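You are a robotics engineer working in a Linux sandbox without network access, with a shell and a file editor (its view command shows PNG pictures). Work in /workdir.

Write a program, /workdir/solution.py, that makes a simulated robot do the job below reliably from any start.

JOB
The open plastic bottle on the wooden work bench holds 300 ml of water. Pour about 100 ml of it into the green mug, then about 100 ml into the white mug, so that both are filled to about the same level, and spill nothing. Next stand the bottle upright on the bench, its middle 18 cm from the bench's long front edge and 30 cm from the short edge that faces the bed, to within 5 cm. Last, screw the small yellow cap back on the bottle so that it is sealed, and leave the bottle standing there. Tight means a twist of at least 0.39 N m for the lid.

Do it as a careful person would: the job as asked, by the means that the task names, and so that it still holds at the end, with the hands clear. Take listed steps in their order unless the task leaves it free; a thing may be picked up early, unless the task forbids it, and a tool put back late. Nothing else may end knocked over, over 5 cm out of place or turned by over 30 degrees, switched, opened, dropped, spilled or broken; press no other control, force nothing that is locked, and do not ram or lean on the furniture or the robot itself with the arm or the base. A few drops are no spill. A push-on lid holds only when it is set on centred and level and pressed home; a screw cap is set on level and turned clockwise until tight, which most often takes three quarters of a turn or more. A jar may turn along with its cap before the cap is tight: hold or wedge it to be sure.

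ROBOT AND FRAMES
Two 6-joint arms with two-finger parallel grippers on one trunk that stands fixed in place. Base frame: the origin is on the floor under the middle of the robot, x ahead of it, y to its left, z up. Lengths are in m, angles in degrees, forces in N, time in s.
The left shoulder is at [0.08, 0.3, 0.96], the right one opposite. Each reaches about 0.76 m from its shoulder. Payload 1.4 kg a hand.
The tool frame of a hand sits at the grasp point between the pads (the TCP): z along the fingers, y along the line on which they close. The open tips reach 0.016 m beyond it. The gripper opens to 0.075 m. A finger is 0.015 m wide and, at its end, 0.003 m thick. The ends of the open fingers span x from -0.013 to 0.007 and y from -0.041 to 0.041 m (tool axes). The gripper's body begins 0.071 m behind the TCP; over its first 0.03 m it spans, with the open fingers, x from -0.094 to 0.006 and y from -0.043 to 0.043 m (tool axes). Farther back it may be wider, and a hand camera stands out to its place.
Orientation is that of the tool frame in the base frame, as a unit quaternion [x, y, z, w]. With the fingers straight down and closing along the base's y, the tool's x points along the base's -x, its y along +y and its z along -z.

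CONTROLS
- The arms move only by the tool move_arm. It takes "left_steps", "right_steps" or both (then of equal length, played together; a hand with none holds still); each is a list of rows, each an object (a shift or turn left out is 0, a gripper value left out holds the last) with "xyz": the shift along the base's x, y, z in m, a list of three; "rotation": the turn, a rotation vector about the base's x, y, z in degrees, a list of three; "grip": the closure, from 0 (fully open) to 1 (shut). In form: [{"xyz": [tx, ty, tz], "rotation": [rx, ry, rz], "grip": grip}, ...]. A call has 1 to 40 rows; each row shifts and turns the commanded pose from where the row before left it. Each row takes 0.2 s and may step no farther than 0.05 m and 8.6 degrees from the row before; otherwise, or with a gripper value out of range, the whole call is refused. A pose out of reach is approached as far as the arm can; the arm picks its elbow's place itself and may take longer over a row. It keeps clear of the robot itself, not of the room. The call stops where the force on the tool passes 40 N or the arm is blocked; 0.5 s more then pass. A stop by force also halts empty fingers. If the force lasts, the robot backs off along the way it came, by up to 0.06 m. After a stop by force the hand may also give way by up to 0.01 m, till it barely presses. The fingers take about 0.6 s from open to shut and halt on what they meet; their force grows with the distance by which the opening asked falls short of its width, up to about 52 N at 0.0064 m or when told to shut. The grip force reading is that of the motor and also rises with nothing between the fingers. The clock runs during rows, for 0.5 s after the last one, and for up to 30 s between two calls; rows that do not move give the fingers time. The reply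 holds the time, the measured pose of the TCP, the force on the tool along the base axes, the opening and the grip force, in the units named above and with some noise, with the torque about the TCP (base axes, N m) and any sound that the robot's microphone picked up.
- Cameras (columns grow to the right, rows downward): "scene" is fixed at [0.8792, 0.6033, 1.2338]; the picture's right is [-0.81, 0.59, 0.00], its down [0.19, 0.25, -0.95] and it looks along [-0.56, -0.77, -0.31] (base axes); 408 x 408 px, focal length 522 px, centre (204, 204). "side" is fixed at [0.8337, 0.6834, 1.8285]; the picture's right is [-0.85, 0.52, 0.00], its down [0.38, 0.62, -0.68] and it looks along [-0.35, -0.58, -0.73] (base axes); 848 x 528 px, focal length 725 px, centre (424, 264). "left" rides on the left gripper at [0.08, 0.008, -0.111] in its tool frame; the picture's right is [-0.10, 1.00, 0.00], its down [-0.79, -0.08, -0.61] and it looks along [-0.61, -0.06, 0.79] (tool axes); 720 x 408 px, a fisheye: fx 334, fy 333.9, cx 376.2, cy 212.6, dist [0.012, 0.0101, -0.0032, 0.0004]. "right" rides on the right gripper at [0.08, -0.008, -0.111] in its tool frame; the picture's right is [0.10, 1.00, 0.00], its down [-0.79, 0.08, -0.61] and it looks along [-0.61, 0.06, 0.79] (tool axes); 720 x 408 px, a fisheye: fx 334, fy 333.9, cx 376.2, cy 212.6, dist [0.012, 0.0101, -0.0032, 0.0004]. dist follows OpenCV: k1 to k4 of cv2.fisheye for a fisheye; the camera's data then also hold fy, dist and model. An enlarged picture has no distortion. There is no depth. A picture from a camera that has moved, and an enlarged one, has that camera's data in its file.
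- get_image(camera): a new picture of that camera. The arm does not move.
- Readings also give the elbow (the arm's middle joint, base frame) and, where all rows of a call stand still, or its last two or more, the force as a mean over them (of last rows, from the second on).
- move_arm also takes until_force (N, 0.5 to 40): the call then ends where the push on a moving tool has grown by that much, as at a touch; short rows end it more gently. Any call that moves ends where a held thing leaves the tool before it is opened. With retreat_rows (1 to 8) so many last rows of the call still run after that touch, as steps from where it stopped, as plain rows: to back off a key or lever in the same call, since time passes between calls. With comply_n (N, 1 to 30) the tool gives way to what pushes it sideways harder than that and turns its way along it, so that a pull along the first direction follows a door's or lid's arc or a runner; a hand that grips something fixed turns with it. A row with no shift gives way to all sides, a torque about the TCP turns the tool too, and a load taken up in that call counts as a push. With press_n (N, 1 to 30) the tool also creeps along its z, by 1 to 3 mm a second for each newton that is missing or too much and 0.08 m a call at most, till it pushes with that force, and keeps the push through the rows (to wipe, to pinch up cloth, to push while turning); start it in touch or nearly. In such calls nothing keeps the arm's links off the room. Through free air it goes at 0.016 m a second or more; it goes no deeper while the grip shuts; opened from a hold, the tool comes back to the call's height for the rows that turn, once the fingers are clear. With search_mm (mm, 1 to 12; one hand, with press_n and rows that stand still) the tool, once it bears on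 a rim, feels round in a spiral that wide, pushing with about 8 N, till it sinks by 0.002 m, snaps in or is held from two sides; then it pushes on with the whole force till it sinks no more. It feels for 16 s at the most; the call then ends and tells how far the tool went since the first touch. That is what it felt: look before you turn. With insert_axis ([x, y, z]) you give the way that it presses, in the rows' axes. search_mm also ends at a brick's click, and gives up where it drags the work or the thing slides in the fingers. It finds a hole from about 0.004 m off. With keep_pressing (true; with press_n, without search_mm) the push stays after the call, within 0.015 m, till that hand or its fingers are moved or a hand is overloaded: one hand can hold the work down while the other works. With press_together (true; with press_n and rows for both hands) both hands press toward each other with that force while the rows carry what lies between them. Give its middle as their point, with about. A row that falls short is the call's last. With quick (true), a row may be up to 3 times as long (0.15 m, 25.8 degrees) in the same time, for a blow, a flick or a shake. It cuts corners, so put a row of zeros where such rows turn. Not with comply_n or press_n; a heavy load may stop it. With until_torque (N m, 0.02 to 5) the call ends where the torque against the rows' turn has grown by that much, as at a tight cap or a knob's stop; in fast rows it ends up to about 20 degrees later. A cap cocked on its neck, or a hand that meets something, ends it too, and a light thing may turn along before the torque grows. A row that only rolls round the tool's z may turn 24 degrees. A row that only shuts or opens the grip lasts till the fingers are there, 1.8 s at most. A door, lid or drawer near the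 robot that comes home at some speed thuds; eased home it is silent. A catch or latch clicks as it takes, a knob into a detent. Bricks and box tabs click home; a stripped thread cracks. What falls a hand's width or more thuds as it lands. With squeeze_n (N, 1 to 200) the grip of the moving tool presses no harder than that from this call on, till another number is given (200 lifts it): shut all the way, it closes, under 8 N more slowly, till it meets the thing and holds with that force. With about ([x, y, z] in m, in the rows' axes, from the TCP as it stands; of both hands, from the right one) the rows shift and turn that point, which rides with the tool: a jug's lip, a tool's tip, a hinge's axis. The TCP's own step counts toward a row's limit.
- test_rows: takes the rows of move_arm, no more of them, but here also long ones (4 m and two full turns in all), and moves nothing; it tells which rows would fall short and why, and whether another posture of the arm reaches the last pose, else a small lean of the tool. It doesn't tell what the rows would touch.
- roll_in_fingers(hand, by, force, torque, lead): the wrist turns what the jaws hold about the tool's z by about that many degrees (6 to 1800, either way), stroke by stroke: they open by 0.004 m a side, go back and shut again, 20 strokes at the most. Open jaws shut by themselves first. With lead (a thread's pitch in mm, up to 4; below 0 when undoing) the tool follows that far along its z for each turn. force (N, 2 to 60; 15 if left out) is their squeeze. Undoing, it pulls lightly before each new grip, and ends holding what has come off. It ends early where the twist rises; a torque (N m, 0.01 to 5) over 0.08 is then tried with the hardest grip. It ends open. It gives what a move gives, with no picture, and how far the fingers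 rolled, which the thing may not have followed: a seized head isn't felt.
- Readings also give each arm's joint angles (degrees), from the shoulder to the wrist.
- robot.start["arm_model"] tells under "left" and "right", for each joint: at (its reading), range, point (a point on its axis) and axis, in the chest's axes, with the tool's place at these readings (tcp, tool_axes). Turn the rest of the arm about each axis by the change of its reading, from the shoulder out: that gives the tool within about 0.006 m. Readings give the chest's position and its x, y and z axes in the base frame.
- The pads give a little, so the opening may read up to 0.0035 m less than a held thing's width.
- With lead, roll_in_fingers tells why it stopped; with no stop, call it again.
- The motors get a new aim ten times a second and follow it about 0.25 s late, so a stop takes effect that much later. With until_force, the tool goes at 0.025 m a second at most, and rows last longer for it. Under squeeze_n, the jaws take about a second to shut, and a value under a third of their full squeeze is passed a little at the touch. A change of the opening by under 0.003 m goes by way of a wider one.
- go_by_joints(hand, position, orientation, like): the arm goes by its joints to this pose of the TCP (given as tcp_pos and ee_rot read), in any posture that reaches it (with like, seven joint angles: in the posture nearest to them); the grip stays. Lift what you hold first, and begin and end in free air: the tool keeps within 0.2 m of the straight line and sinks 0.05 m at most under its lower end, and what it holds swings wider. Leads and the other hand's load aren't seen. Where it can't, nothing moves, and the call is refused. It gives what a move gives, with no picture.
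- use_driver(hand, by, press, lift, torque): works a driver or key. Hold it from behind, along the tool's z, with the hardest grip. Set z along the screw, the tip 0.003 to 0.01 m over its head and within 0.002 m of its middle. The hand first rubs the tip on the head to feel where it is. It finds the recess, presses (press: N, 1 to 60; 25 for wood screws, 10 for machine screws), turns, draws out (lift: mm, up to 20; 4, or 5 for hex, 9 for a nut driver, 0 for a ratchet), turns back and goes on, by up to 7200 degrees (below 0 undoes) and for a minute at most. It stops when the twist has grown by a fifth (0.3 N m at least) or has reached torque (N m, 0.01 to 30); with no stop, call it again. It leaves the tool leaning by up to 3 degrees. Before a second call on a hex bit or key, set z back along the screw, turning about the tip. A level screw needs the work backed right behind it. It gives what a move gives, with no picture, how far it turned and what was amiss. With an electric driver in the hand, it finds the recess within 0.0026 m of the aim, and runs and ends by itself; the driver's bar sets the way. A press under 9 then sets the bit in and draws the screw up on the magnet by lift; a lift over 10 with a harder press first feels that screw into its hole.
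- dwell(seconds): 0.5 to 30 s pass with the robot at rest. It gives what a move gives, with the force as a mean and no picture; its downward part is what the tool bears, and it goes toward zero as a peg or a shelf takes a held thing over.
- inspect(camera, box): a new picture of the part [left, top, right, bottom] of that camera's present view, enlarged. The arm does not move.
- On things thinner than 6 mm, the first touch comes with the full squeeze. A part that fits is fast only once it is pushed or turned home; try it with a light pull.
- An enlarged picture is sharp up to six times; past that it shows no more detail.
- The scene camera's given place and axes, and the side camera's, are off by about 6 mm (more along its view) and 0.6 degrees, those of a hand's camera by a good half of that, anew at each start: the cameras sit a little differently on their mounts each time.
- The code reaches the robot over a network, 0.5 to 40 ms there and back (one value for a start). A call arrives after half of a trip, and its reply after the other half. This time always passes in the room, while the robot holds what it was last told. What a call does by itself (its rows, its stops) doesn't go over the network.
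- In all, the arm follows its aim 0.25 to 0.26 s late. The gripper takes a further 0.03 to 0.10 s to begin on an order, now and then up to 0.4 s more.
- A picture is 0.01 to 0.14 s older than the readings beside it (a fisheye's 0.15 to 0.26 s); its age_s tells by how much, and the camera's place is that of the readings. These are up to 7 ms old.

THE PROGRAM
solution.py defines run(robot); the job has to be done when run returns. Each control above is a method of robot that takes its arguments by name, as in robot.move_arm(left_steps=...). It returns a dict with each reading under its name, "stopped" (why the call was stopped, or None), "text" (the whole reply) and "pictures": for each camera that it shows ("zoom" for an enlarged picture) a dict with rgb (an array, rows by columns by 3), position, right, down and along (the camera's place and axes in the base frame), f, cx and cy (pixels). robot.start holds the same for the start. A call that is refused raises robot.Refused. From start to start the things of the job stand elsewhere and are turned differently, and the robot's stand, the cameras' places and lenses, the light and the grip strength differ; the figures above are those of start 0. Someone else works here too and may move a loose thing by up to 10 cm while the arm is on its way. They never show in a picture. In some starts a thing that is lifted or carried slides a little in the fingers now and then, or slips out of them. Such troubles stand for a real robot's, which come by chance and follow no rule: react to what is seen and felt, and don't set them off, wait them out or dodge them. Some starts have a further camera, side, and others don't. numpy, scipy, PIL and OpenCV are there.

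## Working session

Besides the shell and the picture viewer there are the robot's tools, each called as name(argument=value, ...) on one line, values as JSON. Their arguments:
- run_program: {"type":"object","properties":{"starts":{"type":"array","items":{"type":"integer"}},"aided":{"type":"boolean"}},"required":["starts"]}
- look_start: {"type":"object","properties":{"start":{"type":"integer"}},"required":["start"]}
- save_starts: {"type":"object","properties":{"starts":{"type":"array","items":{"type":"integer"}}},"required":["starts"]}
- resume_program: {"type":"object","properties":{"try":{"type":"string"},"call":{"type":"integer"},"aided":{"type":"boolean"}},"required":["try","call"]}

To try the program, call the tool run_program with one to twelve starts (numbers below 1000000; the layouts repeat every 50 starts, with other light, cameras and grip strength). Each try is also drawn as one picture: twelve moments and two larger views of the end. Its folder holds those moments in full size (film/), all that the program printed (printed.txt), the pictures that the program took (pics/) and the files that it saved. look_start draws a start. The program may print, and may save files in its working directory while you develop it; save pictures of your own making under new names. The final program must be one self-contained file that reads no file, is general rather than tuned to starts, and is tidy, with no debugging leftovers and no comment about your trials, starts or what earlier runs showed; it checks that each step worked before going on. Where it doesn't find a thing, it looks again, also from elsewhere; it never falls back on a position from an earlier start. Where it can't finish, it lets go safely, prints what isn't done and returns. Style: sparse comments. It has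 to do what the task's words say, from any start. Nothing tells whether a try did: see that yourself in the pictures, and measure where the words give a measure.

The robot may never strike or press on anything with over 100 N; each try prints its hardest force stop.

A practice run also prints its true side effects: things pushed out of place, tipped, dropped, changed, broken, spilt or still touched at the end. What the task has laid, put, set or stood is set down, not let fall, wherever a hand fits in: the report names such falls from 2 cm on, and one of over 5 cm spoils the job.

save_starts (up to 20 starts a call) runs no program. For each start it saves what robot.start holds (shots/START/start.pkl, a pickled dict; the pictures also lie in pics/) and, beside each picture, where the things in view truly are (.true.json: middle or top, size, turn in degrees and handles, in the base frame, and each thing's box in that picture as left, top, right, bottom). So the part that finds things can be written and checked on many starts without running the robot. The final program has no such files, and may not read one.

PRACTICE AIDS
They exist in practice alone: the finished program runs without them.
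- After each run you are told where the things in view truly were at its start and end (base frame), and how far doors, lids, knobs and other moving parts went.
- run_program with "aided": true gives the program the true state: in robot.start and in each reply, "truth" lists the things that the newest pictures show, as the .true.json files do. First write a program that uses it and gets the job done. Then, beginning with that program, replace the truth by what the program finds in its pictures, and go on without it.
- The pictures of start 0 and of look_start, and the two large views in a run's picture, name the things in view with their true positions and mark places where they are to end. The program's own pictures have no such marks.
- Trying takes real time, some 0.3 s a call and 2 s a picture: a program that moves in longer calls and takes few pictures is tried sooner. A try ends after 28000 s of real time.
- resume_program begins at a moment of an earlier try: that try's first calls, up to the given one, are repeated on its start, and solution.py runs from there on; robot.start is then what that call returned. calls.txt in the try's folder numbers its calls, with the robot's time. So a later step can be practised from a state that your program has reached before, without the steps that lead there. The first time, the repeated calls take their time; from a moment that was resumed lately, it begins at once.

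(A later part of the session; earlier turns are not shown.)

```bash
cd /workdir; cat src/find.py
```

```text
BENCH_Z = 0.76
GOAL = (0.18, 0.30)
MUGS = ("green mug", "white mug")
THINGS = (*MUGS, "bottle", "cap")
WOOD, GREEN, PALE, YELLOW = np.eye(4)
MUG_RADIUS, MUG_HEIGHT = 0.039, 0.095
BOTTLE_RADIUS, BOTTLE_HEIGHT = 0.032, 0.213
CAP_RADIUS, CAP_HEIGHT = 0.016, 0.013
FINGERTIPS = np.array([[0.006, 0.039, 0.0155], [0.006, -0.039, 0.0155]])
# How far a thing's pose may differ from what is expected: turn and shift.
STANDING = np.array([0.003, 0.003, 0.001, 0.03, 0.03, 0.001])
NEARBY = np.array([0.003, 0.003, 0.001, 0.006, 0.006, 0.004])
FOUND = 0.42


def greener(inner, outer):
    return (outer - inner)[..., 0] / 0.12


def paler(inner, outer):
    return (inner - outer) @ [-2.5, 5.0, 0.0]


def yellower(inner, outer):
    return (outer - inner)[..., 1] / 0.2


def bluer(inner, outer):
    return (inner - outer) @ [-4.0, 4.0, -1.0]


def unlike(inner, outer):
    return np.linalg.norm(inner - outer, axis=-1) / 0.15


def woodier(inner, outer):
    return (colour_classes(inner) - colour_classes(outer)) @ WOOD / 0.45


# Profiles as (radius, height) corners, and how each stands out from what lies behind it.
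MUG_PROFILE = [(0.0368, 0.0015), (0.0378, 0.0025), (0.0396, 0.093), (0.039, 0.0944), (0.0376, 0.095)]
LOOKS = {"green mug": (MUG_PROFILE, greener),
         "white mug": (MUG_PROFILE, paler),
         "label": ([(0.032, 0.062), (0.032, 0.111)], paler),
         "ring": ([(0.0156, 0.1965), (0.0156, 0.2005)], yellower),
         "cap": ([(0.0158, 0.0), (0.0156, 0.0108), (0.0142, 0.0125)], yellower)}


def circle_points(radius, height, turn):
    return np.stack(np.broadcast_arrays(radius * np.cos(turn), radius * np.sin(turn), height), -1)


def outline(profile, T, eye, count=48):
    """Silhouette of a convex solid of revolution: points and outward normals."""
    turn = np.linspace(0, 2 * math.pi, 72, endpoint=False)
    points = apply(T, np.concatenate([circle_points(r, z, turn) for r, z in profile]))
    ahead = unit(points.mean(0) - eye)
    across = unit(np.cross(ahead, T[:3, 2] + 1e-3))
    flat = (points - eye) @ np.c_[across, np.cross(ahead, across)] / ((points - eye) @ ahead)[:, None]
    hull = cv2.convexHull(flat.astype(np.float32), returnPoints=False).ravel()
    hull = np.r_[hull, hull[0]]
    run = np.r_[0, np.cumsum(np.linalg.norm(np.diff(flat[hull], axis=0), axis=1))]
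    at = np.interp((np.arange(count) + 0.5) / count * run[-1], run, np.arange(len(run)))
    a, b = points[hull[at.astype(int)]], points[hull[at.astype(int) + 1]]
    edge = a + (b - a) * (at % 1)[:, None]
    return edge, unit(np.cross(b - a, edge - eye))


def band_contours(profile, T, eye, contrasts):
    """The near side of a band round the bottle: its lower edge, its upper edge and its two ends."""
    (radius, low), (_, high) = profile
    local = apply(inverse(T), eye)
    facing, half = math.atan2(local[1], local[0]), math.acos(min(radius / math.hypot(*local[:2]), 0.9))
    parts = []
    for height, sense in ((low, -1), (high, 1)):
        arc = apply(T, circle_points(radius, height, facing + np.linspace(-0.85, 0.85, 24) * half))
        parts.append((arc, sense * unit(np.cross(np.gradient(arc, axis=0), arc - eye))))
    ends = circle_points(radius, np.linspace(low, high, 12)[2:-2, None], facing + np.array([-half, half])).reshape(-1, 3)
    parts.append((apply(T, ends), unit(ends * [1, 1, 0]) @ T[:3, :3].T))
    return [(*part, contrast) for part, contrast in zip(parts, contrasts)]


def contours(name, T, picture):
    """Edges that a thing should show, each as points, outward normals and a contrast."""
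    if name == "bottle":
        return contours("label", T, picture) + contours("ring", T, picture)
    profile, contrast = LOOKS[name]
    if name in ("label", "ring") and picture.dist is None:
        return band_contours(profile, T, picture.eye, [bluer, bluer, unlike] if name == "label" else [yellower] * 3)
    pixels = profile[0][0] / picture.pixel_size(apply(T, profile[0][1] * UP))
    return [(*outline(profile, T, picture.eye, int(np.clip(1.5 * pixels, 16, 80))), contrast)]


def fit_pose(name, T, picture, spread, slack):
    """Pull a thing's outline onto a picture's edges.

    Returns its pose, the share of the outline that fits, and the share that is in view.
    """
    expected = T
    for reach in slack * np.array([1, 1, 0.5, 0.5, 0.25, 0.25, 0, 0]):
        H, g = np.diag(spread ** -2), pose_difference(expected, T) * spread ** -2
        results = []
        for points, normals, contrast in contours(name, T, picture):
            offset, weight, seen, fits = picture.match(points, normals, contrast, reach)
            weight = weight / (2 + 600 * reach)
            J = np.c_[np.cross(points - T[:3, 3], normals), normals] * weight[:, None]
            H, g = H + J.T @ J, g + J.T @ (offset * weight)
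            results.append([fits, seen])
        T = shifted(T, np.linalg.solve(H, g))
    return (T, *np.concatenate(results, axis=1).mean(1))


def standing(xy):
    return pose(np.eye(3), [xy[0], xy[1], BENCH_Z])


def probes(name):
    """Colour tests round a standing thing: toward the camera, sideways, height, class weights."""
    if name == "cap":
        around = ((0.04, 0), (-0.04, 0), (0, 0.028), (0, -0.028))
        return [(0, 0, 0.011, 4 * YELLOW)] + [(near, side, 0.007, -YELLOW) for near, side in around]
    if name == "bottle":
        tests = [(0.018, s * 0.025, z, PALE) for s in (-1, 1) for z in (0.07, 0.1)]
        tests += [(0, s * 0.04, z, -0.5 * PALE) for s in (-1, 1) for z in (0.07, 0.1)]
        return tests + [(-0.02, 0, 0.108, PALE), (0.03, 0, 0.07, PALE), (0, 0, 0.185, -PALE), (0.032, 0, 0.045, -PALE)]
    wall = GREEN if name == "green mug" else PALE
    tests = [(0.03, s * 0.025, z, wall) for s in (-1, 1) for z in (0.02, 0.045, 0.075)]
    tests += [(0, s * 0.052, z, -wall) for s in (-1, 1) for z in (0.03, 0.07)]
    return tests + [(-0.015, 0, 0.095, 2 * PALE), (-0.045, 0, 0.108, -2 * PALE), (0.055, 0, 0, -2 * wall)]


def likeness(name, pictures, places):
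    tests = probes(name)
    near, side, height = np.array([test[:3] for test in tests]).T
    weights = np.array([test[3] for test in tests])
    total, count = 0.0, 0.0
    for picture in pictures:
        toward = unit(picture.eye[:2] - places)[:, None]
        xy = places[:, None] + near[:, None] * toward + side[:, None] * (toward[..., ::-1] * [-1, 1])
        colours, seen = picture.colours_at(np.dstack([xy, BENCH_Z + height + 0 * xy[..., 0]]))
        total = total + seen * (colours * weights).sum(2)
        count = count + seen
    return (total / (count + 0.1 * len(pictures))).sum(1) / weights.max(1).clip(0).sum()


def grid(xs, ys, step):
    return np.stack(np.meshgrid(np.arange(*xs, step), np.arange(*ys, step)), -1).reshape(-1, 2)


def fingertip_bearings(pictures):
    """Directions from a hand's camera to its two fingertips, which stay dark while the background changes."""
    lens = pictures[0]
    red = np.percentile([picture.smooth[..., 0] for picture in pictures], 70, axis=0).astype(np.float32)
    window = np.dstack(np.meshgrid(*[np.arange(-26, 26, 0.2)] * 2))
    tips = []
    for uv in lens.project(apply(lens.tool, FINGERTIPS)):
        patch = sample(red, uv + window)
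        blobs = ndimage.label(patch < (np.percentile(patch, 2) + np.median(patch)) / 2)[0]
        finger = window[blobs == 1 + np.bincount(blobs[-1], minlength=2)[1:].argmax()]
        top = finger[:, 1].min()
        tips.append(uv + [finger[finger[:, 1] < top + 1.5, 0].mean(), top])
    return lens.bearings(tips)


class Scene:
    """The bench and the things that stand on it, as the hand cameras' pictures show them."""

    def __init__(self, arms):
        self.arms = arms
        self.yaw = 0.0
        self.edges = None
        self.place = {}
        self.handle = {}
        self.scores = {}  #DEV

    def on_bench(self, front, end):
        """Point of the bench top at these distances from the front edge and from the end by the bed."""
        local = np.stack(np.broadcast_arrays(self.edges[0] + front, self.edges[1] + end, BENCH_Z), -1)
        return local @ rot_z(self.yaw).T

    @property
    def goal(self):
        return self.on_bench(*GOAL)[:2]

    def learn_wood(self, pictures):
        spots = box_corners(np.arange(0.4, 0.7, 0.02), np.arange(-0.2, 0.4, 0.02), [BENCH_Z])
        for arm in self.arms.values():
            views = [(picture, picture.project(spots)) for picture in pictures if picture.arm is arm]
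            arm.wood = np.median(np.concatenate([sample(p.smooth, uv)[p.shows(uv)] for p, uv in views]), axis=0)

    def find_yaw(self, pictures):
        normals = np.concatenate([p.lines[0] @ p.T[:3, :3].T for p in pictures])
        lengths = np.concatenate([p.lines[2] for p in pictures]) * (np.abs(normals[:, 2]) > 0.15)
        self.yaw = np.angle(lengths ** 2 @ np.exp(4j * np.arctan2(normals[:, 1], normals[:, 0]))) / 4

    def find_edges(self, pictures):
        """Find the bench's front edge and its right end, the one that faces the bed."""
        axes = rot_z(self.yaw)
        edges, scores = [], []
        for k, across in enumerate((np.arange(0.12, 0.5, 0.004), np.arange(-0.6, -0.1, 0.004))):
            along = np.arange(edges[0] + 0.02, edges[0] + 0.3, 0.01) if k else np.arange(-0.2, 0.5, 0.01)
            points = across[:, None, None] * axes[:, k] + along[:, None] * axes[:, 1 - k] + BENCH_Z * UP
            total, count = 0.0, 0.0
            for picture in pictures:
                colours, seen = picture.colours_at(points)
                seen = seen[4:] & seen[:-4] & (across[2:-2, None] < picture.eye @ axes[:, k])
                total = total + ((colours[4:] - colours[:-4]) @ WOOD * seen).sum(1)
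                count = count + seen.sum(1)
            score = ndimage.uniform_filter1d(total / (count + 15), 3)
            edges.append(across[2 + score.argmax()])
            scores.append(score.max())
        self.edges = np.array(edges) if min(scores) > 0.2 else None

    def measure(self, name, xy, pictures, slack=0.012):
        """Where a thing stands near xy and how well its outline fits there, from 0 to 1."""
        fits = [fit_pose(name, standing(xy), picture, STANDING, slack) for picture in pictures]
        places, good, shown = (np.array(part) for part in zip(*[(T[:2, 3], *shares) for T, *shares in fits]))
        weights = good ** 4 + 1e-9
        return weights @ places / weights.sum(), good.sum() / (shown.sum() + 0.2)

    def search(self, name, pictures, near=None):
        """The place where a thing's colours and outline fit best, and how well, from 0 to 1."""
        places = self.on_bench(*grid((0.01, 0.56), (0.01, 0.9), 0.008).T)[:, :2]
        if near is not None:
            places = places[np.linalg.norm(places - near, axis=1) < 0.16]
        for other, xy in self.place.items():
            if other != name and "cap" not in (name, other):
                places = places[np.linalg.norm(places - xy, axis=1) > 0.06]
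        scores = likeness(name, pictures, places)
        best = (None, 0.0)
        for _ in range(6):
            peak = places[scores.argmax()]
            scores[np.linalg.norm(places - peak, axis=1) < 0.04] = -1
            around = peak + grid((-0.012, 0.013), (-0.012, 0.013), 0.002)
            fine = likeness(name, pictures, around)
            if fine.max() > max(0.15, best[1] ** 2):
                xy, share = self.measure(name, around[fine >= fine.max() - 0.03].mean(0), pictures)
                best = max(best, (xy, math.sqrt(fine.max() * share)), key=lambda found: found[1])
        return best

    def locate(self, name, pictures, anywhere=False):
        """Where the pictures show a thing that was found before, or None."""
        xy, share = self.measure(name, self.place[name], pictures)
        score = math.sqrt(max(likeness(name, pictures, xy[None])[0], 0) * share)
        if score < 0.55:
            elsewhere, better = self.search(name, pictures, None if anywhere else self.place[name])
            if better > score + 0.1:
                xy, score = elsewhere, better
        self.scores[name] = (round(score, 2), round(1000 * float(np.linalg.norm(xy - self.place[name]))))  #DEV
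        return xy if score > (FOUND if np.linalg.norm(xy - self.place[name]) < 0.009 else 0.55) else None

    def find_handle(self, name, pictures):
        turn = np.radians(np.arange(0, 360, 5))
        points = circle_points(np.array([0.06, 0.07, 0.071, 0.06]), [0.079, 0.066, 0.05, 0.03], turn[:, None])
        total, count = 0.0, 2.0
        for picture in pictures:
            colours, seen = picture.colours_at(apply(standing(self.place[name]), points))
            total = total + (colours @ (GREEN if name == "green mug" else PALE) * seen).sum(1)
            count = count + seen.sum(1)
        self.handle[name] = turn[ndimage.uniform_filter1d(total / count, 3, mode="wrap").argmax()]

    def line_terms(self, picture, slack):
        """Furniture edges run along the bench's sides or upright: misfits and their derivatives."""
        normal, along, length = picture.lines
        normal, along = normal @ picture.T[:3, :3].T, along @ picture.T[:3, :3].T
        axes = rot_z(self.yaw)
        lever = np.maximum(np.abs(along @ axes), 0.2)
        best = (np.abs(normal @ axes) / lever).argmin(1)
        lever, axes = lever[np.arange(len(best)), best], axes.T[best]
        misfit = (normal * axes).sum(1) / lever
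        noise = np.hypot(0.002, 0.35 / length)
        weight = 1 / noise / (1 + (misfit / np.maximum(2 * noise, slack)) ** 2)
        return misfit * weight, np.cross(normal, axes) * (weight / lever)[:, None]

    def landmarks(self, picture):
        for name, xy in self.place.items():
            for part in contours(name, standing(xy), picture):
                yield (name, *part)
        for k in range(2 * (self.edges is not None)):
            inward, along = rot_z(self.yaw).T[[k, 1 - k]]
            run = np.arange(0.02, (0.9, 0.42)[k], 0.015)
            points = self.on_bench(run * k, run * (1 - k))
            if picture.eye @ inward > self.edges[k] + 0.01:
                yield k, points, unit(np.cross(points - picture.eye, along)) * (2 * k - 1), woodier

    def calibrate(self, pictures, slacks):
        """Fit the arms' models, the pictures' poses, the bench and the things' places all together."""
        sizes = {**dict.fromkeys(pictures, 6), **dict.fromkeys(self.place, 2), "yaw": 1, 0: 1, 1: 1,
                 **dict.fromkeys(self.arms.values(), len(MODEL_PRIOR))}
        ends = np.cumsum(list(sizes.values()))
        slots = {key: np.arange(end - size, end) for (key, size), end in zip(sizes.items(), ends)}
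        tie = 1 / np.repeat([math.radians(0.05), 0.0004], 3)
        tips = {arm: fingertip_bearings([p for p in pictures if p.arm is arm]) for arm in self.arms.values()}

        def add(misfit, slopes):
            index = np.concatenate([slots[key] for key in slopes])
            J = np.column_stack(list(slopes.values()))
            H[np.ix_(index, index)] += J.T @ J
            g[index] += J.T @ misfit

        for slack in slacks:
            H, g = 100.0 * np.eye(ends[-1]), np.zeros(ends[-1])
            for arm in self.arms.values():
                add(arm.prior @ arm.model, {arm: arm.prior})
                for tip, bearing in zip(apply(inverse(arm.mount), FINGERTIPS), tips[arm]):
                    across = (np.eye(3) - np.outer(bearing, bearing)) / 0.0003
                    add(across @ tip, {arm: np.c_[np.zeros((3, 6)), np.cross(across, tip), -across, np.zeros((3, 3))]})
            for picture in pictures:
                expected, slope = picture.arm.camera(picture)
                add(tie * pose_difference(picture.T, expected), {picture: np.diag(tie), picture.arm: -slope * tie[:, None]})
                misfit, slope = self.line_terms(picture, 2 * slack)
                add(misfit, {picture: np.c_[slope, 0 * slope], "yaw": -slope[:, 2]})
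                for key, points, normals, contrast in self.landmarks(picture):
                    offset, weight = picture.match(points, normals, contrast, slack)[:2]
                    push = normals * weight[:, None]
                    slopes = {picture: np.c_[np.cross(points - picture.eye, push), push]}
                    if key in self.place:
                        slopes[key] = -push[:, :2]
                    else:
                        slopes.update({key: -push @ rot_z(self.yaw)[:, key], "yaw": np.cross(push, points)[:, 2]})
                    add(offset * weight, slopes)
            step = -np.linalg.solve(H, g)
            self.yaw += step[slots["yaw"]][0]
            for picture in pictures:
                picture.T = shifted(picture.T, step[slots[picture]])
            for name in self.place:
                self.place[name] = self.place[name] + step[slots[name]]
            for arm in self.arms.values():
                arm.model += step[slots[arm]]
            if self.edges is not None:
                self.edges += step[np.r_[slots[0], slots[1]]]
```

```bash
cd /workdir; cat src/ways.py src/see.py
```

```text
GRIP_HEIGHT = 0.092
MOUTH_RADIUS = 0.012
# Balls (height, radius) that cover the bottle.
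BOTTLE_BALLS = np.array([(27, 37), (60, 35), (93, 35), (122, 34), (145, 27), (165, 21), (182, 16), (198, 17)]) / 1000
POUR_TILTS = np.radians([90, 70, 80, 55, 0, 20, 40, 95])


def moved(T, shift):
    return pose(T[:3, :3], T[:3, 3] + shift)


def yaw_of(T):
    """The way a hand with level jaws points."""
    return math.atan2(-T[0, 1], T[1, 1])


def dip_of(T):
    return -math.asin(T[2, 2])


def turned(T, yaw):
    return T @ pose(rot_z(yaw), 0 * UP)


def bottle_hold(dip, height):
    """The bottle's pose in the tool frame of a hand that grips it from the side."""
    return inverse(pose(heading(0, dip), [0.024 - 0.055 * dip, 0, height]))


CARRYING = [bottle_hold(0.28, GRIP_HEIGHT), bottle_hold(0.4, GRIP_HEIGHT)]
STEADYING = [bottle_hold(0.4, 0.072), *CARRYING]


def cap_grip(foot, yaw, dip):
    """Tool pose with the fingers' lowest corners beside the cap, just above its lower edge."""
    R = heading(yaw, dip)
    return pose(R, foot + rot_z(yaw) @ [0.001, 0, 0.002] - R @ FINGER_CORNER)


def backed_off(T, distance, height=0.0):
    return moved(T, rot_z(yaw_of(T)) @ [-distance, 0, height])


def squared_up(hold):
    """A held thing's pose in the tool frame, turned about its own axis so that x follows the fingers."""
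    z = hold[:3, 2]
    y = unit(np.cross(z, UP))
    return pose(np.c_[np.cross(y, z), y, z], hold[:3, 3])


def bottle_balls(hold):
    return np.c_[apply(hold, BOTTLE_BALLS[:, :1] * UP), BOTTLE_BALLS[:, 1]]


def best_first(options):
    return [choice for _, choice in sorted(options, key=lambda option: -option[0])]


def first(choices, complaint):
    if not len(choices):
        raise Trouble(complaint)
    return choices[0]


class PourWay:
    """How the bottle tips toward a mug, its lip just over the rim: which way, and with the hand on which side."""

    def __init__(self, mug, azimuth, spin):
        self.mug, self.azimuth, self.spin = mug, azimuth, spin

    def bottle(self, tilt):
        lip, waist = np.array([MOUTH_RADIUS, 0, BOTTLE_HEIGHT]), GRIP_HEIGHT * UP
        x = -0.012 - (rot_y(max(tilt, math.radians(55))) @ (lip - waist) + rot_y(tilt) @ waist)[0]
        height = MUG_HEIGHT + 0.014 + 0.04 * max(math.cos(tilt), 0)
        z = max(height - (rot_y(tilt) @ lip)[2], 0.02 + BOTTLE_RADIUS * math.sin(tilt))
        return turned(standing(self.mug), self.azimuth) @ pose(rot_y(tilt) @ rot_z(self.spin), [x, 0, z])


class Planner:
    """Chooses grips, ways and viewpoints that are in reach and clear."""

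    def __init__(self, body):
        self.body, self.scene = body, body.scene

    def room(self, arm, poses, ignore, opening, least, other_joints=None):
        """Joint reserve and gap along some poses, or None where one of them is out of reach or blocked."""
        path, reserve, gap = [], math.pi, 1.0
        ignore = [*ignore, "other arm"] if other_joints is None else ignore
        for T in poses:
            path.append(arm.joints_for(T))
            reserve = min(reserve, self.body.reserve(arm, path[-1]))
            if reserve < JOINT_RESERVE + 0.03:
                return None
        for joints in path:
            gap = min(gap, self.body.clearance(arm, joints, ignore, opening, other_joints))
            if gap < least:
                return None
        return reserve, gap

    def bottle_grips(self, arm, xy, holds):
        """Tool poses round a bottle standing at xy, the best first."""
        options = []
        for turn in np.radians(np.arange(-90, 91, 10)):
            for rank, hold in enumerate(holds):
                T = turned(standing(xy), arm.bearing(xy) + turn) @ inverse(hold)
                room = self.room(arm, [T, backed_off(T, 0.085, 0.02), raised(T, 0.03)], ["bottle", "load"], 0.075, 0.006)
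                if room:
                    options.append((min(room[0], 0.25) + 10 * min(room[1], 0.03) - 0.05 * abs(turn) - 0.1 * rank, T))
        return best_first(options)

    def cap_grips(self, arm, other_joints=None):
        """Tool poses at the cap on the bench, the best first."""
        foot, options = standing(self.scene.place["cap"])[:3, 3], []
        for dip in np.radians(np.arange(36, 52, 2)):
            for turn in np.radians(np.arange(-60, 61, 4)):
                T = cap_grip(foot, arm.bearing(foot) + turn, dip)
                room = self.room(arm, [T, backed_off(T, 0.01, 0.05)], ["cap", "bench"], 0.055, 0.005, other_joints)
                if room:
                    options.append((min(room[0], 0.25) + 15 * min(room[1], 0.025) - abs(dip - 0.72) - 0.05 * abs(turn), T))
        return best_first(options)

    def cap_pulls(self):
        """Ways to draw the cap nearer with a flat hand's fingertip on it: arm, first and last pose, the best first."""
        top, options = apply(standing(self.scene.place["cap"]), (CAP_HEIGHT + 0.002) * UP), []
        for arm in self.body.arms.values():
            pull = rot_z(arm.bearing(top)) @ [-0.045, 0, 0]
            for turn, dip, roll in np.radians(box_corners(range(-40, 41, 5), (27, 33, 39), (-90, 90))):
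                R = heading(arm.bearing(top) + turn, dip) @ rot_z(roll)
                T = pose(R, top - R @ [0.002, 0, 0.015])
                room = self.room(arm, [T, raised(T, 0.04), moved(T, pull)], ["cap", "bench"], 0.0, 0.005)
                if room:
                    options.append((min(room[0], 0.25) + 15 * min(room[1], 0.025) + 0.1 * dip, (arm, T, moved(T, pull))))
        return best_first(options)

    def stroke(self, arm, xy, dip, holder_joints):
        """The widest range of yaws, highest first, over which a hand can turn a cap on the bottle."""
        foot = apply(standing(xy), (BOTTLE_HEIGHT - 0.01) * UP)
        yaws = arm.bearing(foot) + np.radians(np.arange(80, -81, -5))
        free = []
        for yaw in yaws:
            path = [arm.joints_for(raised(cap_grip(foot, yaw, dip), height)) for height in (0.0, 0.05)]
            free.append(min(self.body.reserve(arm, q) for q in path) > 0.2 and
                        self.body.clearance(arm, path[0], ["bottle", "cap", "load"], 0.05, holder_joints) > 0.002)
        runs, count = ndimage.label(free)
        return yaws[runs == 1 + np.bincount(runs)[1:].argmax()] if count else yaws[:0]

    def holding_grips(self, arm, xy, dip):
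        """Tool poses round the standing bottle that leave the other hand a stroke at the cap, each with its yaws."""
        for T in self.bottle_grips(arm, xy, STEADYING):
            yaws = self.stroke(self.body.other(arm), xy, dip, arm.joints_for(T))
            if len(yaws) > 4:
                yield T, yaws

    def capping(self, xy):
        """Ways to close the bottle at xy, the best first: the cap's arm, its grips, and the other's on the bottle."""
        options = []
        for arm in self.body.arms.values():
            holder, grips = self.body.other(arm), self.cap_grips(arm)
            for rank, (T, yaws) in enumerate(self.holding_grips(holder, xy, dip_of(grips[0])) if grips else []):
                free = self.cap_grips(arm, holder.joints_for(T))
                if free:
                    options.append((min(len(yaws), 13) + 0.3 * min(len(free), 20) - 0.2 * rank, (arm, free, T)))
                    if len(yaws) >= 13:
                        break
        return best_first(options)

    def over_bench(self, xy):
        return (rot_z(-self.scene.yaw)[:2, :2] @ xy - self.scene.edges).min() > 0.04

    def is_free(self, xy):
        """Whether the bottle can stand at xy."""
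        front, end = rot_z(-self.scene.yaw)[:2, :2] @ xy - self.scene.edges
        axis = apply(standing(xy), [0.01 * UP, 0.06 * UP])
        gaps = [gap.min() for name, gap in self.body.gaps_to_things(axis).items() if name != "bottle"]
        return self.over_bench(xy) and front < (0.27 if end > 0.44 else 0.39) and min(gaps) > BOTTLE_RADIUS + 0.012

    def resting_place(self, near, holds):
        """The nearest free place at which each of some arms can have its hold on the bottle."""
        places = near + grid((-0.3, 0.31), (-0.3, 0.31), 0.03)
        for xy in sorted(places, key=lambda xy: np.linalg.norm(xy - near)):
            if self.is_free(xy) and all(len(self.bottle_grips(arm, xy, [hold])) > 2 for arm, hold in holds):
                return xy
        raise Trouble("there is no free place for the bottle")

    def final_place(self, goal):
        """The place at or next to the goal that leaves both hands the most room for the cap."""
        options, known = [], dict(self.scene.place)
        for shift in sorted(grid((-0.036, 0.037), (-0.036, 0.037), 0.012), key=np.linalg.norm):
            xy = self.scene.place["bottle"] = goal + shift
            if np.linalg.norm(shift) < 0.037 and self.is_free(xy):
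                count = max([len(way[1]) for way in self.capping(xy)] + [0]) if "cap" in known else 8
                options.append((min(count, 6) + 10 * (count > 0) - 200 * np.linalg.norm(shift), xy))
                if count >= 4:
                    break
        self.scene.place = known
        return first(best_first(options), "the bottle's place is not free")

    def pour_ways(self, arm, name, hold):
        """Ways to pour into a mug, with merits that favour the bottle over the bench and on the mug's inner side."""
        options, held, mug = [], arm.held, self.scene.place[name]
        arm.held = bottle_balls(hold)
        for azimuth in np.radians(np.arange(0, 360, 10)):
            for spin in np.radians([-90, -75, -60, -45, 45, 60, 75, 90]):
                way = PourWay(mug, azimuth, spin)
                room = self.room(arm, (way.bottle(t) @ inverse(hold) for t in POUR_TILTS), ["bottle"], 0.062, 0.007)
                if room:
                    xy = way.bottle(0)[:2, 3]
                    handy = 0.25 * self.over_bench(xy) + 0.07 * unit(xy - mug) @ unit(self.scene.goal - mug)
                    options.append((min(room[0], 0.25) + 20 * room[1] + handy, way))
        arm.held = held
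        return options

    def pourings(self, arm, name, hold):
        """Ways to pour into a mug while the other arm looks into it: merit, then arm, way and the other's posture."""
        watcher, mug = self.body.other(arm), standing(self.scene.place[name])
        ways, options = self.pour_ways(arm, name, hold), []
        views = self.views(watcher, apply(mug, 0.08 * UP), (44, 75), (0.17, 0.5)) if ways else []
        walls = [wall[seen] for _, eye in views for wall, seen in [inner_wall(mug, eye, 0.024, 12)]]
        for merit, way in ways:
            busy = [arm.joints_for(way.bottle(tilt) @ inverse(hold)) for tilt in POUR_TILTS]
            balls = np.r_[np.c_[arm_balls(arm, busy[0], 0.062, False)], bottle_balls(way.bottle(POUR_TILTS[0]))]
            counts = [in_sight(eye, wall, balls + [0, 0, 0, 0.004]).sum() for (_, eye), wall in zip(views, walls)]
            rated = [(0.06 * min(count, 9) + 0.3 * (0.5 - np.linalg.norm(eye - mug[:3, 3])), joints)
                     for count, (joints, eye) in zip(counts, views) if count >= 3]
            for worth, joints in sorted(rated, key=lambda view: -view[0]):
                if all(self.body.clearance(watcher, joints, ["bottle"], other_joints=q) > 0.02 for q in busy):
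                    options.append((merit + worth, (arm, way, joints)))
                    break
        return options

    def carry(self, arm, goals):
        """A clear path to one of some poses that keeps the hand level, as low and direct as may be."""
        start = arm.tool
        options = [(lift, shift, rank) for lift in (0.0, 0.03, 0.06, 0.1, 0.14) for rank in range(len(goals))
                   for shift in grid((-0.15, 0.21), (-0.15, 0.16), 0.05)]
        for lift, shift, rank in sorted(options, key=lambda option: 4 * option[0] + np.linalg.norm(option[1]) + 0.04 * option[2]):
            goal = goals[rank]
            level = max(min(start[2, 3], goal[2, 3]) + lift, start[2, 3], goal[2, 3])
            vias = [raised(T, level - T[2, 3]) for T in (start, moved(blend(start, goal, 2)[0], [*shift, 0]), goal)]
            path = self.body.trace(arm, straight(start, *vias, goal)) if self.over_bench(vias[1][:2, 3]) else None
            if path and self.body.is_clear(arm, path, 0.016):
                return path
        return None

    def views(self, arm, target, elevations, distances, count=5000):
        """Some postures in reach that show the target clear of the fingers, each with its camera's place."""
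        found = []
        low = [math.radians(elevations[0]), distances[0], -2.2, -math.pi, -0.7, 0.1]
        high = [math.radians(elevations[1]), distances[1], 2.2, math.pi, 0.7, 0.38]
        for elevation, distance, turn, roll, aside, above in np.random.default_rng(0).uniform(low, high, (count, 6)):
            look = rot_z(arm.bearing(target) + turn) @ rot_y(elevation)
            eye = target - distance * look[:, 0]
            camera = look @ rot_x(roll) @ rot_z(aside) @ rot_y(-above) @ np.array([[0.0, 0, 1], [1, 0, 0], [0, 1, 0]])
            joints = arm.joints_for(pose(camera, eye) @ inverse(arm.mount))
            if self.body.reserve(arm, joints) > 0.08:
                found.append((joints, eye))
        return found

    def fresh_view(self, arm, xy, earlier):
        """A clear posture that shows a place on the bench from a side that the earlier pictures do not."""
        target = apply(standing(xy), 0.05 * UP)
        balls = np.c_[arm_balls(self.body.other(arm), self.body.other(arm).joints)]
        options = [(min(np.linalg.norm(unit(eye - target) - unit(picture.eye - target)) for picture in earlier), joints)
                   for joints, eye in self.views(arm, target, (35, 65), (0.28, 0.48), 1500)
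                   if self.body.clearance(arm, joints) > 0.03 and in_sight(eye, target, balls)
                   and arm_balls(arm, joints)[0][:, 2].min() > BENCH_Z + BOTTLE_HEIGHT + 0.035]
        return (best_first(options) + [HOME])[0]


def sight(name, T, picture, trust):
    """A thing's pose near T in a close picture, or None; its distance, told by its size, counts only by the trust."""
    fits = []
    for shift in sorted(grid((-0.012, 0.013), (-0.012, 0.013), 0.006), key=np.linalg.norm)[:13]:
        seen, share, shown = fit_pose(name, moved(T, picture.T[:3, :2] @ shift), picture, NEARBY, 0.007)
        fits.append((share - 10 * np.linalg.norm(shift), (seen, share, shown)))
        if share > 0.6 * shown:
            break
    seen, share, shown = best_first(fits)[0]
    say("  sight", name, T[:3, 3], seen[:3, 3], share, shown, len(fits)) if name not in MUGS or len(fits) > 1 else 0  #DEV
    if share < 0.2 + 0.1 * shown:
        return None
    ray = unit(apply(T, LOOKS[name][0][-1][1] * UP) - picture.eye)
    return moved(seen, (trust - 1) * ((seen[:3, 3] - T[:3, 3]) @ ray) * ray)


def in_sight(eye, points, balls):
    """Which points the eye sees past some balls."""
    rays = (points - eye)[..., None, :]
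    along = ((rays * (balls[:, :3] - eye)).sum(-1) / (rays ** 2).sum(-1)).clip(0, 1)
    return (np.linalg.norm(eye + along[..., None] * rays - balls[:, :3], axis=-1) > balls[:, 3]).all(-1)


def inner_wall(mug, eye, heights, count):
    """Points on a mug's far inner wall, and which of them the eye sees over the near rim."""
    local = apply(inverse(mug), eye)
    turn = math.atan2(-local[1], -local[0]) + np.linspace(-1.1, 1.1, count)
    wall = circle_points(0.0335 + 0.02 * heights, heights, turn)
    at_rim = wall + (local - wall) * (MUG_HEIGHT - wall[..., 2:]) / (local[2] - wall[..., 2:])
    return apply(mug, wall), np.linalg.norm(at_rim[..., :2], axis=-1) < 0.034


def water_level(picture, mug, balls):
    """Height of the waterline in a mug, below which its wall looks bluer; None where none shows."""
    heights = np.arange(0.011, 0.06, 0.0004)
    wall, seen = inner_wall(mug, picture.eye, heights[:, None], 120)
    uv = picture.project(wall)
    seen = ndimage.minimum_filter(seen & picture.shows(uv) & in_sight(picture.eye, wall, balls), (9, 5))
    redness = np.log(sample(picture.smooth, uv) + 4) @ [1, 0, -1]
    steps = np.ma.array(5.5 * ndimage.gaussian_filter(redness, (2.2, 2), order=(1, 0)), mask=~seen)
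    steps = ndimage.gaussian_filter1d(np.ma.median(steps, axis=1).filled(0) * ramp(seen.sum(1), 8, 30), 2)
    picture.steps = steps  #DEV
    if steps.max() < 0.015:
        return None
    peak = (steps - steps.max() / 3).clip(0) * (np.abs(heights - heights[steps.argmax()]) < 0.005)
    return heights @ peak / peak.sum()


class LabelPrint:
    """The print on the held bottle's label, by which the hand's own camera follows the bottle in the fingers."""

    RISE, TURN = 0.0004, 0.014

    def __init__(self, picture, hold):
        eye = apply(inverse(picture.tool @ hold), picture.eye)
        self.facing = math.atan2(eye[1], eye[0])
        self.pattern = self.unwrap(picture, hold)

    def unwrap(self, picture, hold, below=0, around=0):
        heights = 0.066 + self.RISE * np.arange(-below, 106 + around)
        turn = self.facing + self.TURN * np.arange(-56 - around, 57 + around)
        uv = picture.project(apply(picture.tool @ hold, circle_points(BOTTLE_RADIUS, heights[:, None], turn)))
        red = np.log(sample(picture.smooth, uv)[..., 0] + 8)
        detail = cv2.GaussianBlur(red, (0, 0), 1.2) - cv2.GaussianBlur(red, (0, 0), 4)
        detail /= np.sqrt(cv2.GaussianBlur(detail ** 2, (0, 0), 6) + 0.002)
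        return detail * ndimage.minimum_filter(picture.shows(uv), 9)

    def follow(self, picture, hold):
        """The bottle's present pose in the tool frame, and how well the print agrees with it, from 0 to 1."""
        match = cv2.matchTemplate(self.unwrap(picture, hold, 150, 24), self.pattern, cv2.TM_CCORR)
        row, col = np.unravel_index(match.argmax(), match.shape)
        hold = hold @ pose(rot_z((col - 24) * self.TURN), (row - 150) * self.RISE * UP)
        middle = pose(rot_z(self.facing), circle_points(0.029, 0.087, self.facing))

        def nudged(step):
            return hold @ middle @ shifted(np.eye(4), step * [0.008, 0.02, 0.02, 0.0006, 0.0002, 0.0002]) @ inverse(middle)

        for _ in range(10):
            misfit = (self.pattern - self.unwrap(picture, hold)).ravel()
            J = np.array([self.unwrap(picture, nudged(step)) - self.unwrap(picture, nudged(-step))
                          for step in np.eye(6)]).reshape(6, -1) / 2
            weighted = J / (1 + (misfit / 0.7) ** 2)
            hold = nudged(np.linalg.solve(weighted @ J.T + 0.1 * np.eye(6), weighted @ misfit))
        return hold, (self.pattern * self.unwrap(picture, hold)).sum() / (self.pattern ** 2).sum()
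```

```bash
cd /workdir; sed -n 1,330p src/task.py
```

```text
# Joint angles from which each hand camera looks over the bench and at the room's straight edges.
SURVEY = {
    "left": [[-12, -26, 7, 82, 24, 24], [-75, -30, 6, 77, 48, 73], [-63, -72, 55, 38, 44, 110],
             [-24, -3, 17, 36, 36, 111], [29, 25, -42, 79, -31, 111], [40, -32, 21, 64, -21, 82],
             [40, -57, 48, 49, -59, -103], [-19, -10, 8, 69, -35, -18]],
    "right": [[59, -17, 9, 79, -34, 5], [51, -18, 22, 43, -57, -97], [97, -51, 30, 80, -71, -73],
              [-5, -57, 35, 60, -4, -75], [-16, 29, -42, 74, 18, -98], [-40, -1, 3, 63, 33, -102],
              [-12, -31, 21, 80, 41, -33], [-6, 4, 2, 81, 48, 37]]}
PORTION = 100.0
MUG_FLOOR, ML_PER_METRE = 0.0065, 3700.0
# The full bottle begins to run at about this many degrees of tilt, and gives so many ml for each further one.
FIRST_DROP, ML_PER_DEGREE = 82.3, 21.0
SCREWING_DIP = math.radians(42)
CAP_OPENING, CAP_SEAT = 0.05, 0.2055
FIRM, TIGHT = 0.53, 0.68


class Job:
    """What the robot knows and holds, how it keeps that up to date, and how it handles the bottle."""

    def __init__(self, robot):
        self.body = Body(robot)
        self.scene, self.planner = self.body.scene, Planner(self.body)
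        self.arms = list(self.body.arms.values())
        self.survey_pictures = []
        self.poured = dict.fromkeys(MUGS, 0.0)
        self.carrier = self.hold = self.first_hold = self.label = None
        self.closing = Closing(self)

    @property
    def free_arms(self):
        return [arm for arm in self.arms if arm not in (self.carrier, self.closing.holder, self.closing.capper)]

    def survey(self):
        """Look round, calibrate the arms and find the bench and the things; a repeat adds other views."""
        body, scene, pictures = self.body, self.scene, self.survey_pictures
        if not pictures:
            body.follow({arm: body.trace(arm, straight(arm.tool, raised(arm.tool, 0.1))) + [HOME] for arm in self.arms})
        share = 0.8 ** (len(pictures) // 18)
        for postures in [*zip(*[np.radians(SURVEY[arm.side]) for arm in self.arms]), (HOME, HOME)]:
            body.follow({arm: [HOME + share * (q - HOME)] for arm, q in zip(self.arms, postures)})
            pictures += [body.picture(arm) for arm in self.arms]
        scene.edges, scene.place = None, {}
        scene.learn_wood(pictures)
        scene.find_yaw(pictures)
        scene.calibrate(pictures, np.geomspace(0.06, 0.003, 12))
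        scene.find_edges(pictures)
        if scene.edges is None:
            raise Trouble("the bench's edges do not show")
        for name in THINGS:
            xy, score = scene.search(name, pictures)
            say(name, xy, score)  #DEV
            if score < 0.35:
                raise Trouble(f"the {name} does not show")
            scene.place[name] = xy
        scene.calibrate(pictures, np.array([12, 12, 8, 8, 5, 5, 2, 2, 2]) / 1000)
        for name in MUGS:
            scene.find_handle(name, pictures)
        say("survey", *scene.place.values(), scene.goal)  #DEV
        pictures.clear()

    def review(self, pictures, tolerance, anywhere=False):
        """Bring the things' places up to date; return the names of those seen and of those that have moved."""
        seen, moved_things = [], []
        for name, known in list(self.scene.place.items()):
            xy = self.scene.locate(name, pictures, anywhere)
            if xy is not None:
                seen.append(name)
                if np.linalg.norm(xy - known) > tolerance:
                    self.scene.place[name] = xy
                    self.scene.handle.pop(name, None)
                    moved_things.append(name)
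        say("  review", len(self.body.robot.log), len(pictures), *[self.scene.scores[n] if n in self.scene.place else "-" for n in THINGS])  #DEV
        return seen, moved_things

    def look_again(self, *needed):
        """Look at the bench from more and more places, until the needed things show."""
        body, scene = self.body, self.scene
        pictures, doubtful = [], []
        for attempt in range(5):
            for arm in self.free_arms:
                body.go(arm, self.planner.fresh_view(arm, scene.place[doubtful[0]], pictures) if doubtful else HOME)
                pictures.append(body.picture(arm))
            seen, moved_things = self.review(pictures, 0.009, attempt > 1)
            doubtful = [name for name in needed if name not in seen] + moved_things
            doubtful += [name for name in MUGS if name not in scene.handle and not attempt]
            if not doubtful:
                break
        for arm in self.free_arms:
            body.go_home(arm)
        for name in seen:
            if name in needed or name in set(MUGS) - set(scene.handle):
                scene.place[name] = scene.measure(name, scene.place[name], pictures)[0]
                if name in MUGS:
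                    scene.find_handle(name, pictures)
        for name in set(needed) - set(seen):
            raise Missing(name)

    def watch(self):
        """Make sure that what is held is still in the hand and that nothing has been moved."""
        if self.carrier:
            self.check_hold()
        self.closing.check_cap_held()
        if self.free_arms:
            for name in self.review([self.body.picture(arm) for arm in self.free_arms], 0.018)[1]:
                raise Missing(name)

    def travel(self, arm, path, speed=1.0):
        """Follow a path, near the things in short legs with a look after each."""
        if path is None:
            raise Trouble(f"the {arm.side} arm has no clear way")
        while len(path) > 1:
            centres, radii = arm_balls(arm, path[0])
            gap = min((gap - radii).min() for gap in self.body.gaps_to_things(centres).values())
            covered = [np.linalg.norm(arm.tool_at(q)[:3, 3] - arm.tool_at(path[0])[:3, 3]) for q in path]
            end = next((k for k, length in enumerate(covered[:-2]) if length > max(0.055, gap - 0.05)), len(path) - 1)
            self.body.move(arm, path[1:end + 1], speed)
            path = path[end:]
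            self.watch()

    def grip_bottle(self, arm, grip):
        body, bottle = self.body, standing(self.scene.place["bottle"])
        body.set_grip(arm, 0.075)
        self.travel(arm, body.route(arm, arm.joints_for(backed_off(grip, 0.085, 0.02))))
        for distance, within in ((0.045, 0.004), (0.0, 0.002)):
            seen = sight("label", bottle, body.steady_close_up(arm, apply(bottle, 0.085 * UP), 0.058), 0.7)
            if seen is None:
                raise Missing("bottle")
            grip = standing(seen[:2, 3]) @ inverse(bottle) @ grip
            bottle, self.scene.place["bottle"] = standing(seen[:2, 3]), seen[:2, 3]
            body.line(arm, backed_off(grip, distance), 0.3, within)
        body.set_grip(arm, 0, squeeze_n=38)
        say("grip", arm.side, arm.opening, arm.squeeze, truth(body, "water bottle"))  #DEV
        if not 0.048 < arm.opening < 0.068:
            raise Missing("bottle")

    def let_go(self, arm):
        """Open a hand at the bottle and take it away."""
        body = self.body
        body.relax(arm)
        body.set_grip(arm, 0.075)
        start = arm.tool
        for steps in ([(0.045, 0), (0.085, 0.02)], [(0.03, 0.05), (0.07, 0.08)], [(0, 0.15)], [(0.04, 0.15)]):
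            path = body.trace(arm, straight(start, *[backed_off(start, *step) for step in steps]))
            if path and body.is_clear(arm, path, 0.004, ["bottle"]):
                body.move(arm, path, 0.4)
                return

    def take_bottle(self, arm):
        """Get the bottle into this hand, by way of the bench if the other one has it or alone reaches it."""
        other = self.body.other(arm)
        if self.carrier is arm:
            return
        if not self.carrier and not self.planner.bottle_grips(arm, self.scene.place["bottle"], CARRYING):
            self.pick_up_bottle(other)
        if self.carrier:
            near = ((other.tool @ self.hold)[:2, 3] + 2 * self.scene.goal) / 3
            self.stand_bottle(self.planner.resting_place(near, [(each, self.hold_for(each)) for each in self.arms]))
        self.pick_up_bottle(arm)

    def hold_for(self, arm):
        return squared_up(self.hold) if arm is self.carrier else CARRYING[0]

    def pick_up_bottle(self, arm):
        body, place = self.body, self.scene.place
        self.grip_bottle(arm, first(self.planner.bottle_grips(arm, place["bottle"], CARRYING), "the bottle is out of reach"))
        self.carrier, self.hold = arm, inverse(arm.tool) @ turned(standing(place.pop("bottle")), yaw_of(arm.tool))
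        self.hold[1, 3] -= apply(self.hold, GRIP_HEIGHT * UP)[1]
        self.first_hold = self.hold
        self.label = LabelPrint(self.label_picture(), self.hold)
        self.weigh_in()
        body.line(arm, raised(arm.tool, 0.02), 0.3, 0.008)
        self.check_hold()

    def weigh_in(self):
        self.carrier.held = bottle_balls(self.hold)
        self.carrier.load = (0.32 - sum(self.poured.values()) / 1000, apply(self.hold, 0.065 * UP))

    def label_picture(self):
        return self.body.close_up(self.carrier, apply(self.carrier.tool @ self.first_hold, 0.075 * UP), 0.058)

    def check_hold(self):
        hold, agreement = self.label.follow(self.label_picture(), self.hold)
        change = inverse(self.first_hold) @ hold
        slide = np.linalg.norm(apply(change, GRIP_HEIGHT * UP) - GRIP_HEIGHT * UP)
        say("  hold", len(self.body.robot.log), agreement, slide, math.degrees(math.acos(min(1, change[2, 2]))), self.carrier.opening, apply(self.carrier.tool @ hold, 0.1065 * UP), np.degrees(np.arccos((self.carrier.tool @ hold)[2, 2])), truth(self.body, "water bottle"))  #DEV
        if agreement > 0.4:
            self.hold = hold
            self.weigh_in()
        if agreement < 0.5 or slide > 0.012 or change[2, 2] < math.cos(0.12) or self.carrier.opening < 0.045:
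            raise Slipped("the bottle has slipped in the fingers")

    def way_down(self, xy):
        grips = self.planner.bottle_grips(self.carrier, xy, [squared_up(self.hold)])
        return self.planner.carry(self.carrier, [raised(grip, 0.02) for grip in grips[:4]])

    def stand_bottle(self, xy):
        self.travel(self.carrier, self.way_down(xy), 0.6)
        self.put_down()

    def rescue_bottle(self):
        """Stand a bottle that is not held as it should be at the nearest free place."""
        arm = self.carrier
        bottle = arm.tool @ self.hold
        if arm.opening < 0.015 or (bottle[2, 3] < BENCH_Z + 0.005 and bottle[2, 2] > math.cos(0.14)):
            self.put_down(upright=False)
            return
        if bottle[2, 3] > BENCH_Z + 0.03 or not self.planner.over_bench(bottle[:2, 3]):
            xy = self.planner.resting_place(bottle[:2, 3], [(arm, squared_up(self.hold))])
            self.body.move(arm, self.way_down(xy), 0.5)
        self.put_down()

    def put_down(self, upright=True):
        """Lower the bottle until the bench bears it, and leave it there."""
        body, arm = self.body, self.carrier
        hold, grip = squared_up(self.hold), arm.tool
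        if upright:
            grip = turned(standing(apply(arm.tool @ hold, GRIP_HEIGHT * UP)), yaw_of(arm.tool)) @ inverse(hold)
            body.line(arm, raised(grip, 0.006), 0.2, 0.003)
        for sink in np.arange(0.001, 0.03, 0.005):
            height = arm.tool[2, 3]
            arm.load = (arm.load[0] * 0.4 * upright, arm.load[1])
            body.move(arm, body.trace(arm, [raised(grip, -sink)]), 0.1)
            say("  down", sink, arm.tool[2, 3] - grip[2, 3], truth(body, "water bottle"))  #DEV
            if arm.opening < 0.015 or arm.tool[2, 3] > max(height - 0.0015, grip[2, 3] - sink + 0.003):
                break
        self.scene.place["bottle"] = (arm.tool @ hold)[:2, 3]
        self.carrier, arm.load, arm.held = None, NO_LOAD, NOTHING
        self.let_go(arm)
        self.look_again("bottle")
        say("stood", self.scene.place["bottle"], truth(body, "water bottle"))  #DEV

    def fill(self, name):
        planner, body = self.planner, self.body
        portion = np.mean([PORTION] + [volume for mug, volume in self.poured.items() if mug != name and volume])
        if self.poured[name] > portion - 8:
            return
        ways = [(merit + 0.08 * (arm is (self.carrier or body.arms["right"])), way) for arm in self.arms
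                for merit, way in planner.pourings(arm, name, self.hold_for(arm))]
        arm = first(best_first(ways), f"there is no way to pour into the {name}")[0]
        self.take_bottle(arm)
        for _, way, view in best_first(planner.pourings(arm, name, self.hold_for(arm))):
            path = planner.carry(arm, [way.bottle(0) @ inverse(self.hold_for(arm))])
            if path:
                say("fill", name, arm.side, np.degrees([way.azimuth, way.spin]))  #DEV
                self.travel(arm, path, 0.6)
                body.go(body.other(arm), view)
                body.robot.checkpoint("pour", (self, name, way, portion))  #DEV
                Pour(self, name, way).run(portion)
                body.go_home(body.other(arm))
                return
        raise Slipped(f"this grip gives no way to pour into the {name}")

    def place_bottle(self):
        """Stand the bottle at its place, unless it is there already."""
        scene = self.scene
        if self.carrier or np.linalg.norm(scene.place["bottle"] - scene.goal) > 0.043:
            xy = self.planner.final_place(scene.goal)
            arms = [(arm is self.carrier, arm) for arm in self.arms if self.planner.bottle_grips(arm, xy, [self.hold_for(arm)])]
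            self.take_bottle(first(best_first(arms), "the bottle's place is out of reach"))
            self.stand_bottle(xy)
        if np.linalg.norm(scene.place["bottle"] - scene.goal) > 0.043:
            raise Trouble("the bottle does not stand at its place")

    def recover(self, trouble):
        """Get the hands into a known state and look at the bench again."""
        if self.carrier and (isinstance(trouble, Slipped) or self.carrier.opening < 0.045):
            self.rescue_bottle()
        self.closing.back_off()
        for arm in self.free_arms:
            if self.body.gaps_to_things(arm.tool[None, :3, 3]).get("bottle", 1) < 0.03:
                self.let_go(arm)
            self.body.set_grip(arm, 0.075)
        if self.free_arms:
            self.look_again(*[trouble.name] if isinstance(trouble, Missing) else [])

    def persist(self, step, *arguments):
        """Do a step; after a trouble, recover and begin it anew."""
        trouble = None
        for _ in range(3 if step == self.survey else 9):
            try:
                if trouble and step != self.survey:
                    self.recover(trouble)
                return step(*arguments)
            except Trouble as error:
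                print(f"Trouble: {error}.")
                say("TROUBLE", len(self.body.robot.log), self.body.reply["time"], error)  #DEV
                trouble = error
        raise trouble

    def give_up(self):
        """Set down what is held and take the hands away, as far as that can be done."""
        with suppress(Trouble):
            if self.carrier:
                self.rescue_bottle()
        with suppress(Trouble):
            self.closing.back_off()
        for arm in self.free_arms if self.scene.edges is not None else []:
            with suppress(Trouble):
                self.body.go_home(arm)


class Pour:
    """Tips the bottle over a mug, while the other hand's camera watches the water rise."""

    def __init__(self, job, name, way):
        self.job, self.body, self.name, self.way = job, job.body, name, way
        self.arm, self.watcher = job.carrier, job.body.other(job.carrier)
        self.mug = standing(job.scene.place[name])
        self.tilt, self.drift = 0.0, np.zeros(3)

    def tip(self, tilt, speed):
        """Tip the bottle to this many degrees, and learn how far its mouth then is from where it should be."""
        hold = squared_up(self.job.hold)
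        tilts = np.radians(np.linspace(self.tilt, tilt, 2 + int(abs(tilt - self.tilt) / 4))[1:])
        poses = [moved(self.way.bottle(t) @ inverse(hold), self.drift) for t in tilts]
        self.body.move(self.arm, self.body.trace(self.arm, poses), speed)
        self.tilt = tilt
        miss = apply(self.way.bottle(tilts[-1]) - self.arm.tool @ hold, BOTTLE_HEIGHT * UP)
        self.drift = np.clip(self.drift + 0.5 * (miss - miss.clip(-0.001, 0.001)), -0.02, 0.02)
        self.miss = miss  #DEV

    def volume(self):
        """Millilitres that the mug is seen to hold, or None."""
        picture = self.body.close_up(self.watcher, apply(self.mug, 0.065 * UP), 0.072)
        self.mug = sight(self.name, self.mug, picture, 1.0)
        if self.mug is None or np.linalg.norm(self.mug[:2, 3] - self.way.mug) > 0.012:
            raise Missing(self.name)
```

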